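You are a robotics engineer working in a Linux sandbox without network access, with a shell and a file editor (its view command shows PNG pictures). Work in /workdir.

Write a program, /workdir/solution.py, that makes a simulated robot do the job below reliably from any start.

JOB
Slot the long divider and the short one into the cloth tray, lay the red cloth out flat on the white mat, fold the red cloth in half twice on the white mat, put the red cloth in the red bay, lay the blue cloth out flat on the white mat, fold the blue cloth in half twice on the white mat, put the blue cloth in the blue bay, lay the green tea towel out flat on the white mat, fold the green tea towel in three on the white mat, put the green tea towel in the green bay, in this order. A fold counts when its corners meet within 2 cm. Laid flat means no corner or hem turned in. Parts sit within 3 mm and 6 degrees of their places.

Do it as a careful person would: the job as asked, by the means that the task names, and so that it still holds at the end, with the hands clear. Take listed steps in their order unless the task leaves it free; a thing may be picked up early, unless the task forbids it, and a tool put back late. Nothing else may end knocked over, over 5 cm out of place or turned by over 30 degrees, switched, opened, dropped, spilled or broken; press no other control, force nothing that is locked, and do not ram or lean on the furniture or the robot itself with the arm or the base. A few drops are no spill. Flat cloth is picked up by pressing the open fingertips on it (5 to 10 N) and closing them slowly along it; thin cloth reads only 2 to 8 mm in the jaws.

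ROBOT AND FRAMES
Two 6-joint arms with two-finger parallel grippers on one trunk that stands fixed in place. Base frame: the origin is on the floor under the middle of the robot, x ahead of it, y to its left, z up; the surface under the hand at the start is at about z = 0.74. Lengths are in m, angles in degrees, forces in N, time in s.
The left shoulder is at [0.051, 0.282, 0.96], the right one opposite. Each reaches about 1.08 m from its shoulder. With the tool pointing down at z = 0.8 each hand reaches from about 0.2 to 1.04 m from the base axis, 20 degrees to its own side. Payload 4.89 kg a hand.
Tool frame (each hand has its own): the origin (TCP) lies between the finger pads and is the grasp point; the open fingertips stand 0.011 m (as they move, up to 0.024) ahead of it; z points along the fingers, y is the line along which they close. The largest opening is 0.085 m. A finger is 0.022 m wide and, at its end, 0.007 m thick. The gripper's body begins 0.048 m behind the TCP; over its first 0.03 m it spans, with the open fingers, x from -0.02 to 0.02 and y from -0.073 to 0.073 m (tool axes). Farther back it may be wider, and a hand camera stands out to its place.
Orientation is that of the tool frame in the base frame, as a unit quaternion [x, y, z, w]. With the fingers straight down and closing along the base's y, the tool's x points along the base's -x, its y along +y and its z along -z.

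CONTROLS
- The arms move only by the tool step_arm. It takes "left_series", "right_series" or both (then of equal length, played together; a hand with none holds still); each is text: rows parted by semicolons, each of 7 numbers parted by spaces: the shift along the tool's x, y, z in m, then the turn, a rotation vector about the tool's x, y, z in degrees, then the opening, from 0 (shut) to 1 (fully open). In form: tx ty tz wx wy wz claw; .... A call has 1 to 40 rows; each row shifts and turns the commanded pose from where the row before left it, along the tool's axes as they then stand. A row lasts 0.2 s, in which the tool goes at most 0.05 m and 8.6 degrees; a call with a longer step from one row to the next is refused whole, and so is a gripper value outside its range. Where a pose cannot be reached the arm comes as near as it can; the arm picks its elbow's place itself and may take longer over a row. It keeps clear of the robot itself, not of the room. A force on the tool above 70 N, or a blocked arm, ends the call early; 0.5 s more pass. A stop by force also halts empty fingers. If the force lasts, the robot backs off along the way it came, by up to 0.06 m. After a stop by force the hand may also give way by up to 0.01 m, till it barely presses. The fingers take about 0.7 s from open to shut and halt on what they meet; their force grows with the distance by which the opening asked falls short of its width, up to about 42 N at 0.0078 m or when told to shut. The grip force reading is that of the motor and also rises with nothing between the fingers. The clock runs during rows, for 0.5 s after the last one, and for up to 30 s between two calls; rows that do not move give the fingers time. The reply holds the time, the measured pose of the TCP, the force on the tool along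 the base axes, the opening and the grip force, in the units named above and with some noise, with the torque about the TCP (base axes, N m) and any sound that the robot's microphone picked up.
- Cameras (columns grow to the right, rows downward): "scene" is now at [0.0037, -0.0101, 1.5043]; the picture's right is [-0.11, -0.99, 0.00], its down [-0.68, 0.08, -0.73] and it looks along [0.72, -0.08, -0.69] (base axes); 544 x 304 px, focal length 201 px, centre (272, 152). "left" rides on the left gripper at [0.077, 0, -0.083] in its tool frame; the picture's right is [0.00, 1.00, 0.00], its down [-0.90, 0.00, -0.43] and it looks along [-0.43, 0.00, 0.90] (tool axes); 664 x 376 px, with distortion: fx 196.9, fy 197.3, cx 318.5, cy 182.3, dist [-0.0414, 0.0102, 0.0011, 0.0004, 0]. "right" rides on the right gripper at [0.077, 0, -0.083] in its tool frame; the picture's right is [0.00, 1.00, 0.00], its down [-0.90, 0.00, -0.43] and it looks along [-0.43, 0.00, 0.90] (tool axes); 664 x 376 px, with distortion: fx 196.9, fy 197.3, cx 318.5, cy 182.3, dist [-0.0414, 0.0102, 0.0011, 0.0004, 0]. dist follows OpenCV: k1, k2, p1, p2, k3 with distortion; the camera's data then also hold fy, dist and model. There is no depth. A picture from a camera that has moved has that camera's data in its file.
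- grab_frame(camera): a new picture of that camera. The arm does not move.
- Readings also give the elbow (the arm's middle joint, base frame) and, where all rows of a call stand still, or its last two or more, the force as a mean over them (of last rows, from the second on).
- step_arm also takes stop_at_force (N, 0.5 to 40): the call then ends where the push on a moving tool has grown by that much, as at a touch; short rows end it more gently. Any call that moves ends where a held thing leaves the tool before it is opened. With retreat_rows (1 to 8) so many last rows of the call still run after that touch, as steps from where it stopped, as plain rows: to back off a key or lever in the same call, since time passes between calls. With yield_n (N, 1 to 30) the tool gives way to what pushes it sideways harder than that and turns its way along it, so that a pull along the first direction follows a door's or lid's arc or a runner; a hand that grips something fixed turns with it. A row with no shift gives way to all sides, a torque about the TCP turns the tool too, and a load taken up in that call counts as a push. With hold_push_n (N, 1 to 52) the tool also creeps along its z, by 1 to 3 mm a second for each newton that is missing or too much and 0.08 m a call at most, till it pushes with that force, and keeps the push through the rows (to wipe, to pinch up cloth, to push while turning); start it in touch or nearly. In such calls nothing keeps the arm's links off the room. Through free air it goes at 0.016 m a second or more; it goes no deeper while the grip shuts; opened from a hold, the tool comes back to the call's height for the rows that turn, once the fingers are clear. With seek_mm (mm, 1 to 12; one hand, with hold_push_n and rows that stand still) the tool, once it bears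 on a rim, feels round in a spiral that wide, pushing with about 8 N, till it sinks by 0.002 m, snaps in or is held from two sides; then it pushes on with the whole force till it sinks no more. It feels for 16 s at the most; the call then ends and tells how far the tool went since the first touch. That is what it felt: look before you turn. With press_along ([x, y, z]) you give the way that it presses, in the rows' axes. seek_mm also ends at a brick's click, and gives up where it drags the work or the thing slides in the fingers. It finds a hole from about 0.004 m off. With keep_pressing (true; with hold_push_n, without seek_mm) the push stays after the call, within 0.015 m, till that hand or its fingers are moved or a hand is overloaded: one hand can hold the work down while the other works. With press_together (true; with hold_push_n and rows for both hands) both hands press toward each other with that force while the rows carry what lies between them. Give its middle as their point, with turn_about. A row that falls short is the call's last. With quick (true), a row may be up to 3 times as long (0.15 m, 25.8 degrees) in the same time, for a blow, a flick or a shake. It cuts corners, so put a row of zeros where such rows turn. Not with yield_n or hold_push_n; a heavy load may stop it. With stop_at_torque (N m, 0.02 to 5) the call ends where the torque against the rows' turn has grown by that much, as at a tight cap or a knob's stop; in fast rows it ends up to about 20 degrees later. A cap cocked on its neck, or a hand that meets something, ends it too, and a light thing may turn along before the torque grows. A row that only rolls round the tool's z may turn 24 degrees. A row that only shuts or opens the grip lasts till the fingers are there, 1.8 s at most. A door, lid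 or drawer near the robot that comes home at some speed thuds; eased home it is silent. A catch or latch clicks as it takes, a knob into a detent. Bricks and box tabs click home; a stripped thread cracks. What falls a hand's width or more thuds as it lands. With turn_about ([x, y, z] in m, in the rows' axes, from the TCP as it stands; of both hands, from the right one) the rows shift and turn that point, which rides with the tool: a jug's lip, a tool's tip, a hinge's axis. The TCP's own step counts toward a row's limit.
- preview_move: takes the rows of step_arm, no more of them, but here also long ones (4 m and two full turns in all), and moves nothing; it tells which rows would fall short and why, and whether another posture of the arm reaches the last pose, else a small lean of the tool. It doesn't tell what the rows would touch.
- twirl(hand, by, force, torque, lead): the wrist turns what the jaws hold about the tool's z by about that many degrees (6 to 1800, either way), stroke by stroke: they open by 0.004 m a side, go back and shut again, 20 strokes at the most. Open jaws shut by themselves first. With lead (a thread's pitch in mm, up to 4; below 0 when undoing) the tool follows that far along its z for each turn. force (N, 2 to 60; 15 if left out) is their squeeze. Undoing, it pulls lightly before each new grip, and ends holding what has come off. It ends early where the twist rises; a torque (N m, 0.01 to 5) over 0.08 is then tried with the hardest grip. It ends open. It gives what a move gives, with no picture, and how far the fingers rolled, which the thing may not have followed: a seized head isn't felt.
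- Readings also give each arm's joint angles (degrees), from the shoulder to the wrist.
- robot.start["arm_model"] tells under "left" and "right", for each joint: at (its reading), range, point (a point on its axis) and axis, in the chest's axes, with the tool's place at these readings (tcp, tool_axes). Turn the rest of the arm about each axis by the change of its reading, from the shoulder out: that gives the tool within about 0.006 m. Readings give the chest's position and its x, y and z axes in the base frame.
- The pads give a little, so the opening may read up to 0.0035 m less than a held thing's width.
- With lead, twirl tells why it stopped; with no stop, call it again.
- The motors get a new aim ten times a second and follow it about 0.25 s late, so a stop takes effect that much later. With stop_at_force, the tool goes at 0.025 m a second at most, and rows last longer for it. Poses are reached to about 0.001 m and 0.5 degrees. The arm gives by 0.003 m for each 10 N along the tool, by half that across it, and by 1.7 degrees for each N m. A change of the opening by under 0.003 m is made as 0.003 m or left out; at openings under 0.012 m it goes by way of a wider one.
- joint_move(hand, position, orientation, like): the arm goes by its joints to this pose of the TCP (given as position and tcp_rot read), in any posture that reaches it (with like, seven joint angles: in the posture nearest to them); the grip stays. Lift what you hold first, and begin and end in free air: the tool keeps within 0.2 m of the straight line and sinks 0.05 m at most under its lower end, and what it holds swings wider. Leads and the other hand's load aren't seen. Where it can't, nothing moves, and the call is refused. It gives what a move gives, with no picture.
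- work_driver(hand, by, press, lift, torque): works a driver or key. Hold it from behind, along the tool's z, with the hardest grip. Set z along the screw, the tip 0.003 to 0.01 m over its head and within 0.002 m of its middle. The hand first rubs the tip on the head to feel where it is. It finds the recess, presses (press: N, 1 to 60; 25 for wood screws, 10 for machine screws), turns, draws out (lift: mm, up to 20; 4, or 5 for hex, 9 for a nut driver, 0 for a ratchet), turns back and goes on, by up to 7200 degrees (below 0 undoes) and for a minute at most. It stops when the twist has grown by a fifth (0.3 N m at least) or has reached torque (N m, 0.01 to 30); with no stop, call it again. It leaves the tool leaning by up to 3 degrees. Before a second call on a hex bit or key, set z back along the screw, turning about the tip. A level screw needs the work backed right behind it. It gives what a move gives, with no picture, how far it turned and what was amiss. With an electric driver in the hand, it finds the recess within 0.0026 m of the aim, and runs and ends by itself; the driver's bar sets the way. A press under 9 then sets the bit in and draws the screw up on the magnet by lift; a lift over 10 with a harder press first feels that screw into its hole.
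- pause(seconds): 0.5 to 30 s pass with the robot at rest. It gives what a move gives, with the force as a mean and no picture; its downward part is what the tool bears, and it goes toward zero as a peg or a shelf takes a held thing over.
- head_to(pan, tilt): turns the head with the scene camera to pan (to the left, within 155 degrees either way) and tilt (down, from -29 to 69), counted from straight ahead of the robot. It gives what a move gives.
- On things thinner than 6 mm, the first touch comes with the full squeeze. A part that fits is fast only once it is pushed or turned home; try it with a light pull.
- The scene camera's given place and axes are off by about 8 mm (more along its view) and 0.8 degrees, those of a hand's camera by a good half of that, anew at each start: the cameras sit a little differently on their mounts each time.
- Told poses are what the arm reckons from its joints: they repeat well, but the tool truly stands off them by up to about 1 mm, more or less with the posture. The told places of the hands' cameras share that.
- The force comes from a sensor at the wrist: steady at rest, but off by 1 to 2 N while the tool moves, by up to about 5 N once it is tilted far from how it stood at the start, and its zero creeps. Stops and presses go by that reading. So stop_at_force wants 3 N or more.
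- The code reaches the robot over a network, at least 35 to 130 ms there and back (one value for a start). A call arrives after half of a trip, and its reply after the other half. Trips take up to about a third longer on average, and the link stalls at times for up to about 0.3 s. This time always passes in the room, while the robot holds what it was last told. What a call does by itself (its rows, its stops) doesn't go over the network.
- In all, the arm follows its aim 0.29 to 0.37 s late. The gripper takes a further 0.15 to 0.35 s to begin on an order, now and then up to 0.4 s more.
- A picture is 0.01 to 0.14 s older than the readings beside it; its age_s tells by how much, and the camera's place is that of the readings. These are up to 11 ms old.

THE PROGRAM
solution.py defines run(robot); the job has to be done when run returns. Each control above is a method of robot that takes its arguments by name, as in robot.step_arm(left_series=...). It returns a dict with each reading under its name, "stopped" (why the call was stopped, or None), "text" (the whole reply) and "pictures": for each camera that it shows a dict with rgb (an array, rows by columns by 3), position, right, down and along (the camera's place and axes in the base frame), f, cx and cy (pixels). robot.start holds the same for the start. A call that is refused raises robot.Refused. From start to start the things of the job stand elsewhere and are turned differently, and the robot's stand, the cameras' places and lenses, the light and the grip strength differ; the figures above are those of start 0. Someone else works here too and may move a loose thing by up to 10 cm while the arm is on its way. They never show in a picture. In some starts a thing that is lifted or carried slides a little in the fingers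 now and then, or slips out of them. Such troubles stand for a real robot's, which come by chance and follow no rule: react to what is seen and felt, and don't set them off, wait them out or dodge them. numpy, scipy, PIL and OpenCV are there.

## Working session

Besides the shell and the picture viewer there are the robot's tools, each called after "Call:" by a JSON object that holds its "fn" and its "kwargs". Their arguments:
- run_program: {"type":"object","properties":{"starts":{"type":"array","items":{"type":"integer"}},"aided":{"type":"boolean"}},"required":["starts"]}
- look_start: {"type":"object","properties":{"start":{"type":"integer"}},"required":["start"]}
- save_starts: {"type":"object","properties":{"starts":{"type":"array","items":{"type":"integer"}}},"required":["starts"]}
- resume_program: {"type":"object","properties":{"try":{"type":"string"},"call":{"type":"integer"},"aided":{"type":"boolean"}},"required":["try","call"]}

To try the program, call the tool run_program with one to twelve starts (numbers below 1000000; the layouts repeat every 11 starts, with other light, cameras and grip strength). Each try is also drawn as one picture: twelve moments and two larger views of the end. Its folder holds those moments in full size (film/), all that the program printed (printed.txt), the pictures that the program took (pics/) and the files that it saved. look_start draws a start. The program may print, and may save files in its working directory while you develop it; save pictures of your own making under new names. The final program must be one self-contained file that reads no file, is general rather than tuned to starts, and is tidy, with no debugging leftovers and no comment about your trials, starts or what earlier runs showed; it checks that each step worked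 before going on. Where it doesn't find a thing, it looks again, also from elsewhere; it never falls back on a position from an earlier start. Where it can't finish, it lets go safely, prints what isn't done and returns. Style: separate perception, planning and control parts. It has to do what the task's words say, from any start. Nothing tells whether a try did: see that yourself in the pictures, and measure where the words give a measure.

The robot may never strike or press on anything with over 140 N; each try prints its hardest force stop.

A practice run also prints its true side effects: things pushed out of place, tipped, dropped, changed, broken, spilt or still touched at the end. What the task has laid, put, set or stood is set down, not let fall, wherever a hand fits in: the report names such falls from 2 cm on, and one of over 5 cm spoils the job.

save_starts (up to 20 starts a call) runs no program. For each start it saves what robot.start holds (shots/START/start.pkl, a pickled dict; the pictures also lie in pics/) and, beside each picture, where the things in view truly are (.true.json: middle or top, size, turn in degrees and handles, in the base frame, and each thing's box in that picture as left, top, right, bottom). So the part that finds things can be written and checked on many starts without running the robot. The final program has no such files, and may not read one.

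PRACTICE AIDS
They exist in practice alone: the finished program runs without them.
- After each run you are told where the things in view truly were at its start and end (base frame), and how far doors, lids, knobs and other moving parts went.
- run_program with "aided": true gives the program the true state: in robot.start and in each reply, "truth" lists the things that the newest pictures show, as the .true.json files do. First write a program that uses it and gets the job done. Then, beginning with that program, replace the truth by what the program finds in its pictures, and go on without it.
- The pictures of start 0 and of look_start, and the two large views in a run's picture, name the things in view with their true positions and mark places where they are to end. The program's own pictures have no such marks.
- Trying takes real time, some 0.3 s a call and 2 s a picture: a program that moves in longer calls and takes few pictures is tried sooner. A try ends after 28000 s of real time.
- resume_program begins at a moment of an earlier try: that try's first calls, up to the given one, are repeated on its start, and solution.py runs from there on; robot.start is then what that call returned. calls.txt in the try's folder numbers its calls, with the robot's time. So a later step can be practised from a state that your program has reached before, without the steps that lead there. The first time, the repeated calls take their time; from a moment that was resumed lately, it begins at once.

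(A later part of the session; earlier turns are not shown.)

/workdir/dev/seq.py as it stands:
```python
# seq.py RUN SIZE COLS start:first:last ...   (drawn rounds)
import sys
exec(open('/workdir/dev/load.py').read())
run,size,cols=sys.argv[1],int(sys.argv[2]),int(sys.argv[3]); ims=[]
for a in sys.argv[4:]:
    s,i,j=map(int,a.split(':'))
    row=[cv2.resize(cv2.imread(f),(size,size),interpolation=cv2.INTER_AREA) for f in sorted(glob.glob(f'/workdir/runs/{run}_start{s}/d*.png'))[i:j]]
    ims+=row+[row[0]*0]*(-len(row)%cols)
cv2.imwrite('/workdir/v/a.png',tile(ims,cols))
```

```bash
cd /workdir; sed -n '/\[72\]/,/\[102\]/p' runs/012_start4/log.txt | cut -c1-260
```

```text
[72] step_arm  4s t=170.2 l:[0.84  0.086 0.782] o=0.0336 F=[0.0, -0.1, -0.4] r:[0.639 0.077 0.78 ] o=0.0343 F=[-0.6, -0.4, 0.8] 
[73] step_arm  3s t=171.8 l:[0.843 0.085 0.767] o=0.0336 F=[-1.1, 0.8, 3.1] r:[0.64  0.077 0.767] o=0.0347 F=[0.1, -1.1, 4.0] 
[74] step_arm  20s t=181.7 l:[0.843 0.085 0.768] o=0.0021 F=[-1.6, -0.4, 4.0] r:[0.64  0.078 0.768] o=0.0024 F=[0.1, -1.0, 4.1] 
[75] step_arm  13s t=185.8 l:[ 0.839 -0.23   1.009] o=0.0021 F=[-7.1, -0.5, -0.6] r:[ 0.64  -0.231  1.008] o=0.0024 F=[6.0, -0.3, 0.0] 
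    * lifted red open 0.12 [[0.865, -0.229, 0.993], [0.624, -0.225, 0.972], [0.646, -0.236, 0.776], [0.86, -0.222, 0.794]] sides [0.242 0.198 0.215 0.199] top 1.007
[76] step_arm  11s t=189.7 l:[0.846 0.072 0.775] o=0.0021 F=[-1.1, -0.5, 0.2] r:[0.638 0.072 0.775] o=0.0024 F=[0.1, -1.1, -0.4] 
    * laid red open 0.88 [[0.861, 0.083, 0.749], [0.622, 0.082, 0.743], [0.623, -0.136, 0.743], [0.86, -0.135, 0.743]] sides [0.239 0.218 0.237 0.218] top 0.764
   release high
[77] step_arm  5s t=192.7 l:[0.855 0.072 0.835] o=0.0773 F=[-1.3, -0.6, 0.7] r:[0.638 0.071 0.835] o=0.0766 F=[-0.4, -0.6, 0.0] 
[78] step_arm  2s t=195.0 l:[0.743 0.114 1.032] o=0.0851 F=[-0.2, -0.3, 0.1] r:[ 0.741 -0.156  1.031] o=0.0851 F=[0.8, -0.2, -0.9] 
[79] grab_frame left 1s t=195.0 
[80] grab_frame right 1s t=195.0 
    * view red open 0.9 [[0.865, 0.087, 0.743], [0.623, 0.103, 0.743], [0.623, -0.132, 0.743], [0.86, -0.13, 0.743]] sides [0.243 0.235 0.237 0.217] top 0.765
   plan hem 1.76 cost 0.57 spin -1 draw -180 ['left', 'right']
[81] step_arm  6s t=201.1 l:[0.641 0.085 0.78 ] o=0.0343 F=[-0.8, 0.4, 0.3] r:[ 0.646 -0.114  0.78 ] o=0.0343 F=[0.3, -1.0, 0.1] 
[82] step_arm  3s t=202.8 l:[0.643 0.083 0.766] o=0.0343 F=[-0.5, 0.5, 1.6] r:[ 0.646 -0.113  0.767] o=0.0347 F=[-0.2, -0.6, 5.0] 
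[83] step_arm  22s t=212.4 l:[0.643 0.083 0.767] o=0.0021 F=[-1.1, 0.5, 4.4] r:[ 0.646 -0.113  0.768] o=0.0024 F=[-0.5, 1.0, 4.4] 
[84] step_arm  9s t=215.4 l:[0.74  0.08  1.008] o=0.0021 F=[-0.3, -0.2, -0.6] r:[ 0.742 -0.117  1.007] o=0.0024 F=[-0.4, -1.1, -0.3] 
    * lifted red open 0.13 [[0.73, 0.103, 0.773], [0.728, 0.1, 0.975], [0.735, -0.137, 0.981], [0.712, -0.121, 0.779]] sides [0.202 0.237 0.204 0.225] top 0.995
[85] step_arm  16s t=220.5 l:[0.651 0.078 0.774] o=0.0021 F=[-0.7, -0.1, 0.2] r:[ 0.652 -0.118  0.774] o=0.0021 F=[0.3, -0.6, 0.4] 
    * laid red open 0.92 [[0.861, 0.108, 0.743], [0.639, 0.1, 0.744], [0.645, -0.138, 0.748], [0.861, -0.134, 0.743]] sides [0.222 0.238 0.216 0.242] top 0.763
   release high
[86] step_arm  5s t=223.2 l:[0.651 0.078 0.834] o=0.0773 F=[-0.8, 0.1, 0.1] r:[ 0.652 -0.119  0.833] o=0.0763 F=[-0.4, -0.4, -0.6] 
[87] step_arm  3s t=226.3 l:[0.743 0.115 1.032] o=0.0851 F=[-0.8, 0.0, -0.7] r:[ 0.742 -0.155  1.032] o=0.0851 F=[0.2, -0.3, 0.0] 
[88] grab_frame left 1s t=226.3 
[89] grab_frame right 1s t=226.3 
    * view red open 0.95 [[0.857, 0.108, 0.743], [0.614, 0.097, 0.744], [0.621, -0.142, 0.743], [0.856, -0.134, 0.743]] sides [0.243 0.239 0.235 0.242] top 0.752
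   plan crease f1 cost 0.07 spin -1 draw 0 ['left', 'right']
[90] step_arm  4s t=231.2 l:[0.736 0.083 0.781] o=0.0343 F=[-0.8, -0.1, 0.1] r:[ 0.741 -0.116  0.78 ] o=0.0339 F=[1.3, -0.4, 0.4] 
[91] step_arm  3s t=232.9 l:[0.736 0.082 0.766] o=0.0343 F=[-1.3, 0.0, 2.5] r:[ 0.74  -0.117  0.766] o=0.0339 F=[-0.5, -1.6, 3.2] 
[92] step_arm  10s t=236.5 l:[0.737 0.081 0.767] o=0.0021 F=[-1.1, 0.5, 4.3] r:[ 0.741 -0.116  0.768] o=0.0021 F=[-1.2, -0.3, 6.5] 
[93] step_arm  9s t=239.2 l:[0.642 0.078 0.906] o=0.0021 F=[-0.3, -0.5, -0.2] r:[ 0.643 -0.121  0.905] o=0.0021 F=[0.8, -0.6, -0.5] 
    * lifted red open 0.1 [[0.638, 0.102, 0.77], [0.634, 0.098, 0.773], [0.633, -0.146, 0.774], [0.635, -0.13, 0.778]] sides [0.006 0.244 0.017 0.232] top 0.894
[94] step_arm  14s t=242.5 l:[0.78  0.079 0.774] o=0.0021 F=[-0.7, -0.6, 1.4] r:[ 0.781 -0.119  0.775] o=0.0021 F=[-0.7, -0.8, 0.5] 
    * laid red open 0.49 [[0.678, 0.102, 0.743], [0.669, 0.098, 0.746], [0.679, -0.148, 0.745], [0.696, -0.137, 0.751]] sides [0.01  0.246 0.021 0.24 ] top 0.763
   release plain
[95] step_arm  5s t=244.8 l:[0.78  0.079 0.834] o=0.0514 F=[-0.4, -0.4, -0.6] r:[ 0.782 -0.119  0.835] o=0.0514 F=[-0.3, -0.3, -1.2] 
[96] step_arm  3s t=247.9 l:[0.741 0.116 1.032] o=0.0851 F=[0.3, -0.1, -0.3] r:[ 0.741 -0.155  1.032] o=0.0851 F=[0.0, -0.6, -0.1] 
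[97] grab_frame left 1s t=247.9 
[98] grab_frame right 1s t=247.9 
    * fold1 red open 0.51 [[0.677, 0.101, 0.743], [0.668, 0.097, 0.745], [0.679, -0.148, 0.745], [0.696, -0.137, 0.751]] sides [0.01  0.245 0.021 0.239] top 0.767
   plan crease f2/0.5/0.015 cost 0.0 spin -1 draw 90 ['right']
[99] step_arm  2s t=250.7 l:[0.48  0.359 1.019] o=0.0851 F=[-0.4, -0.7, 0.0] 
[100] step_arm  5s t=254.0 r:[ 0.78  -0.018  0.781] o=0.0423 F=[0.3, -1.0, 0.6] 
[101] step_arm  5s t=255.7 r:[ 0.78  -0.02   0.766] o=0.0423 F=[0.2, -0.2, 2.5] 
[102] step_arm  28s t=264.7 r:[ 0.78  -0.021  0.768] o=0.0049 F=[1.7, -0.3, 7.0] 
```

```bash
cd /workdir; sed -n '/^\[62\]/,/^\[108\]/p' runs/012_start9/log.txt | grep -v grab_frame | cut -c1-230; python3 dev/seq.py 012 360 5 9:2:12
```

```text
    * view red open 0.48 [[0.666, -0.171, 0.748], [0.742, -0.345, 0.744], [0.651, -0.522, 0.749], [0.781, -0.363, 0.743]] sides [0.19  0.199 0.205 0.224] top 0.764
   plan ends 0.33 cost 0.25 spin 2 draw 180 ['right', 'left']
[64] step_arm  4s t=138.0 l:[ 0.673 -0.201  0.779] o=0.034 F=[-0.3, 0.2, 0.3] r:[ 0.664 -0.493  0.779] o=0.0344 F=[-0.1, 0.1, 0.0] 
[65] step_arm  3s t=139.7 l:[ 0.674 -0.201  0.767] o=0.034 F=[-0.8, 0.9, 4.2] r:[ 0.665 -0.493  0.767] o=0.0349 F=[-0.3, -0.1, 6.0] 
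[66] step_arm  12s t=144.4 l:[ 0.674 -0.201  0.768] o=0.0024 F=[0.7, -1.3, 5.2] r:[ 0.664 -0.494  0.768] o=0.0032 F=[0.3, 0.0, 6.6] 
[67] step_arm  9s t=147.2 l:[ 0.741 -0.212  0.956] o=0.0024 F=[0.5, -0.2, -1.0] r:[ 0.743 -0.504  0.954] o=0.0032 F=[-0.1, 0.0, -0.3] 
    * lifted red open 0.14 [[0.737, -0.186, 0.936], [0.711, -0.367, 0.796], [0.737, -0.533, 0.935], [0.733, -0.361, 0.79]] sides [0.23  0.218 0.225 0.228] top 0.949
[68] step_arm  3s t=148.3 l:[ 0.742 -0.21   0.959] o=0.0024 F=[0.0, -0.5, -1.1] r:[ 0.742 -0.507  0.958] o=0.0032 F=[0.4, -0.1, -0.3] 
[69] step_arm  20s t=153.4 l:[ 0.676 -0.21   0.774] o=0.0024 F=[-0.5, -0.2, -0.5] r:[ 0.675 -0.506  0.774] o=0.0032 F=[0.4, -0.2, 0.3] 
    * laid red open 0.42 [[0.672, -0.181, 0.758], [0.743, -0.359, 0.743], [0.67, -0.535, 0.755], [0.813, -0.362, 0.743]] sides [0.192 0.191 0.225 0.23 ] top 0.768
   release plain
[70] step_arm  4s t=155.7 l:[ 0.677 -0.21   0.834] o=0.0508 F=[0.5, 0.4, -0.3] r:[ 0.675 -0.506  0.834] o=0.0512 F=[0.2, 0.3, -0.3] 
[71] step_arm  3s t=158.8 l:[ 0.742 -0.184  1.032] o=0.0848 F=[0.4, 0.0, -0.9] r:[ 0.743 -0.454  1.03 ] o=0.0853 F=[-0.1, -0.2, -0.6] 
    * view red open 0.49 [[0.663, -0.183, 0.744], [0.743, -0.359, 0.744], [0.658, -0.536, 0.745], [0.813, -0.362, 0.743]] sides [0.193 0.196 0.233 0.234] top 0.756
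   plan part 0.88 cost 0.74 spin -41 draw 0 ['right', 'left']
[74] step_arm  4s t=162.9 l:[ 0.691 -0.25   0.781] o=0.034 F=[-0.3, 0.2, -0.2] r:[ 0.79  -0.364  0.78 ] o=0.0336 F=[0.3, 0.1, 0.1] 
[75] step_arm  4s t=164.7 l:[ 0.691 -0.25   0.768] o=0.034 F=[-0.2, 1.2, 3.8] r:[ 0.789 -0.363  0.768] o=0.034 F=[-1.4, 0.5, 8.9] 
[76] step_arm  26s t=173.8 l:[ 0.691 -0.252  0.77 ] o=0.0032 F=[-1.7, -1.4, 5.1] r:[ 0.789 -0.364  0.769] o=0.0 F=[-0.8, -1.5, 8.8] 
[77] step_arm  8s t=176.9 l:[ 0.684 -0.242  0.824] o=0.0512 F=[0.6, 0.0, -0.9] r:[ 0.789 -0.364  0.825] o=0.0517 F=[0.0, -0.1, -0.8] 
[78] step_arm  1s t=178.9 l:[ 0.742 -0.186  1.031] o=0.0853 F=[0.5, 0.3, -1.2] r:[ 0.742 -0.455  1.032] o=0.0853 F=[0.1, 0.2, -0.2] 
    * view red open 0.48 [[0.672, -0.18, 0.744], [0.745, -0.356, 0.745], [0.648, -0.526, 0.743], [0.815, -0.363, 0.743]] sides [0.191 0.196 0.233 0.232] top 0.756
   plan part 0.65 cost 0.73 spin -40 draw 0 ['right', 'left']
[81] step_arm  3s t=183.7 l:[ 0.695 -0.248  0.782] o=0.0344 F=[0.1, 0.2, 0.5] r:[ 0.789 -0.363  0.779] o=0.034 F=[-0.3, 0.2, -0.3] 
[82] step_arm  3s t=185.4 l:[ 0.694 -0.246  0.768] o=0.0344 F=[-1.0, -0.4, 3.5] r:[ 0.79  -0.362  0.768] o=0.0344 F=[-1.3, -0.7, 7.6] 
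[83] step_arm  21s t=194.5 l:[ 0.694 -0.247  0.769] o=0.0088 F=[-0.6, -1.4, 6.1] r:[ 0.79  -0.362  0.77 ] o=0.0024 F=[-0.4, -1.4, 8.4] 
[84] step_arm  6s t=196.7 l:[ 0.688 -0.256  0.915] o=0.0 F=[0.6, 0.1, -0.7] r:[ 0.782 -0.372  0.911] o=0.0024 F=[-1.2, 1.2, -2.7] stopped in row 6 (left hand): the held thing left the tool; the commanded pose is now the measured o
[85] step_arm  9s t=200.3 l:[ 0.644 -0.182  1.009] o=0.0 F=[-0.1, 0.0, -0.5] r:[ 0.646 -0.331  1.003] o=0.0015 F=[13.2, 5.0, -41.3] 
    * lifted red open 0.24 [[0.709, -0.363, 0.753], [0.68, -0.392, 0.747], [0.698, -0.399, 0.786], [0.649, -0.361, 0.979]] sides [0.041 0.044 0.203 0.234] top 0.986
[86] step_arm  6s t=202.1 l:[ 0.531 -0.181  0.966] o=0.0 F=[0.1, -0.3, 0.0] r:[ 0.53  -0.333  0.97 ] o=0.0 F=[-0.1, -0.2, 0.0] stopped in row 6 (right hand): the held thing left the tool; the commanded pose is now the measured one
    * laid red open 0.33 [[0.64, -0.388, 0.744], [0.601, -0.418, 0.746], [0.574, -0.408, 0.577], [0.549, -0.234, 0.649]] sides [0.049 0.171 0.19  0.203] top 0.768
   release plain
[87] step_arm  4s t=205.2 l:[ 0.532 -0.171  1.024] o=0.0508 F=[0.5, 0.0, -1.2] r:[ 0.53  -0.332  1.03 ] o=0.0508 F=[-0.4, -0.2, -0.2] 
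[88] step_arm  3s t=208.5 l:[ 0.741 -0.185  1.031] o=0.0853 F=[0.2, -0.3, -0.7] r:[ 0.742 -0.455  1.03 ] o=0.0853 F=[-0.1, -0.6, -0.7] 
    * view red open 0.33 [[0.64, -0.388, 0.744], [0.601, -0.418, 0.746], [0.572, -0.405, 0.575], [0.547, -0.231, 0.651]] sides [0.049 0.174 0.192 0.205] top 0.768
   plan part 0.26 cost 1.93 spin 89 draw -90 ['right', 'left']
[91] step_arm  5s t=214.3 l:[ 0.586 -0.337  0.781] o=0.034 F=[-0.3, 0.4, 0.1] r:[ 0.589 -0.451  0.781] o=0.0336 F=[-0.3, 0.0, 0.0] 
[92] step_arm  4s t=216.0 l:[ 0.588 -0.337  0.768] o=0.034 F=[-1.4, -0.1, 3.3] r:[ 0.589 -0.452  0.768] o=0.034 F=[-0.8, 0.1, 5.1] 
[93] step_arm  15s t=221.1 l:[ 0.588 -0.337  0.769] o=0.002 F=[1.0, 0.0, 3.7] r:[ 0.589 -0.452  0.769] o=0.0032 F=[-0.5, 0.5, 7.2] 
[94] step_arm  8s t=223.2 l:[ 0.62  -0.325  0.933] o=0.0 F=[-0.4, -0.3, -1.9] r:[ 0.62  -0.433  0.917] o=0.0013 F=[-0.1, -0.3, -1.6] stopped in row 8 (left hand): the held thing left the tool; the commanded pose is now the measure
[95] step_arm  5s t=225.0 l:[ 0.652 -0.297  1.01 ] o=0.0 F=[-0.2, 0.0, -1.0] r:[ 0.663 -0.408  1.009] o=0.0 F=[-0.4, 0.1, -0.6] stopped in row 5 (right hand): the held thing left the tool; the commanded pose is now the measured on
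[96] step_arm  3s t=227.3 l:[ 0.644 -0.281  1.067] o=0.0508 F=[0.7, -0.5, -1.8] r:[ 0.664 -0.429  1.064] o=0.0517 F=[-0.4, -0.3, -0.5] 
[97] step_arm  2s t=230.6 l:[ 0.742 -0.185  1.031] o=0.0853 F=[-0.2, 0.9, -0.6] r:[ 0.742 -0.455  1.033] o=0.0848 F=[-0.5, 0.0, -0.4] 
    * view red open 0.37 [[0.634, -0.318, 0.778], [0.668, -0.52, 0.747], [0.589, -0.556, 0.742], [0.552, -0.403, 0.614]] sides [0.207 0.087 0.203 0.202] top 0.778
   plan ends 0.25 cost 0.4 spin 13 draw 0 ['right', 'left']
[100] step_arm  6s t=236.7 l:[ 0.626 -0.357  0.781] o=0.034 F=[-0.1, -0.3, -1.2] r:[ 0.587 -0.524  0.778] o=0.034 F=[-0.3, 0.2, -0.2] 
[101] step_arm  4s t=238.5 l:[ 0.627 -0.358  0.769] o=0.0344 F=[-0.2, 0.1, 4.5] r:[ 0.588 -0.526  0.767] o=0.0344 F=[0.0, 0.1, 7.1] 
[102] step_arm  13s t=242.8 l:[ 0.627 -0.358  0.77 ] o=0.0032 F=[1.1, -1.0, 5.0] r:[ 0.588 -0.526  0.768] o=0.0032 F=[-1.1, 0.2, 6.9] 
[103] step_arm  11s t=245.7 l:[ 0.667 -0.331  0.956] o=0.0 F=[0.4, -0.3, -1.9] r:[ 0.632 -0.492  0.94 ] o=0.0024 F=[-1.0, 5.5, -13.1] stopped in row 9 (left hand): the held thing left the tool; the commanded pose is now the measur
[104] step_arm  4s t=247.5 l:[ 0.643 -0.211  0.959] o=0.0 F=[0.0, -0.8, -1.7] r:[ 0.643 -0.386  0.96 ] o=0.0024 F=[-2.7, -3.5, -23.0] 
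    * lifted red open 0.16 [[0.668, -0.42, 0.758], [0.69, -0.384, 0.845], [0.653, -0.416, 0.945], [0.606, -0.499, 0.745]] sides [0.097 0.111 0.222 0.101] top 0.948
[105] step_arm  14s t=251.6 l:[ 0.806 -0.212  0.776] o=0.0 F=[0.3, 0.0, -1.9] r:[ 0.805 -0.38   0.778] o=0.0032 F=[-14.4, -2.0, 5.1] 
    * laid red open 0.29 [[0.658, -0.421, 0.745], [0.714, -0.413, 0.743], [0.817, -0.41, 0.743], [0.6, -0.481, 0.762]] sides [0.057 0.103 0.229 0.085] top 0.782
   release plain
[106] step_arm  10s t=254.7 l:[ 0.803 -0.19   0.831] o=0.0508 F=[0.0, -1.1, -2.3] r:[ 0.808 -0.38   0.838] o=0.0512 F=[-0.3, 0.1, -0.5] 
[107] step_arm  3s t=258.0 l:[ 0.741 -0.186  1.032] o=0.0853 F=[0.9, 1.2, -1.4] r:[ 0.742 -0.454  1.032] o=0.0853 F=[-0.1, -0.3, 0.0] 
```

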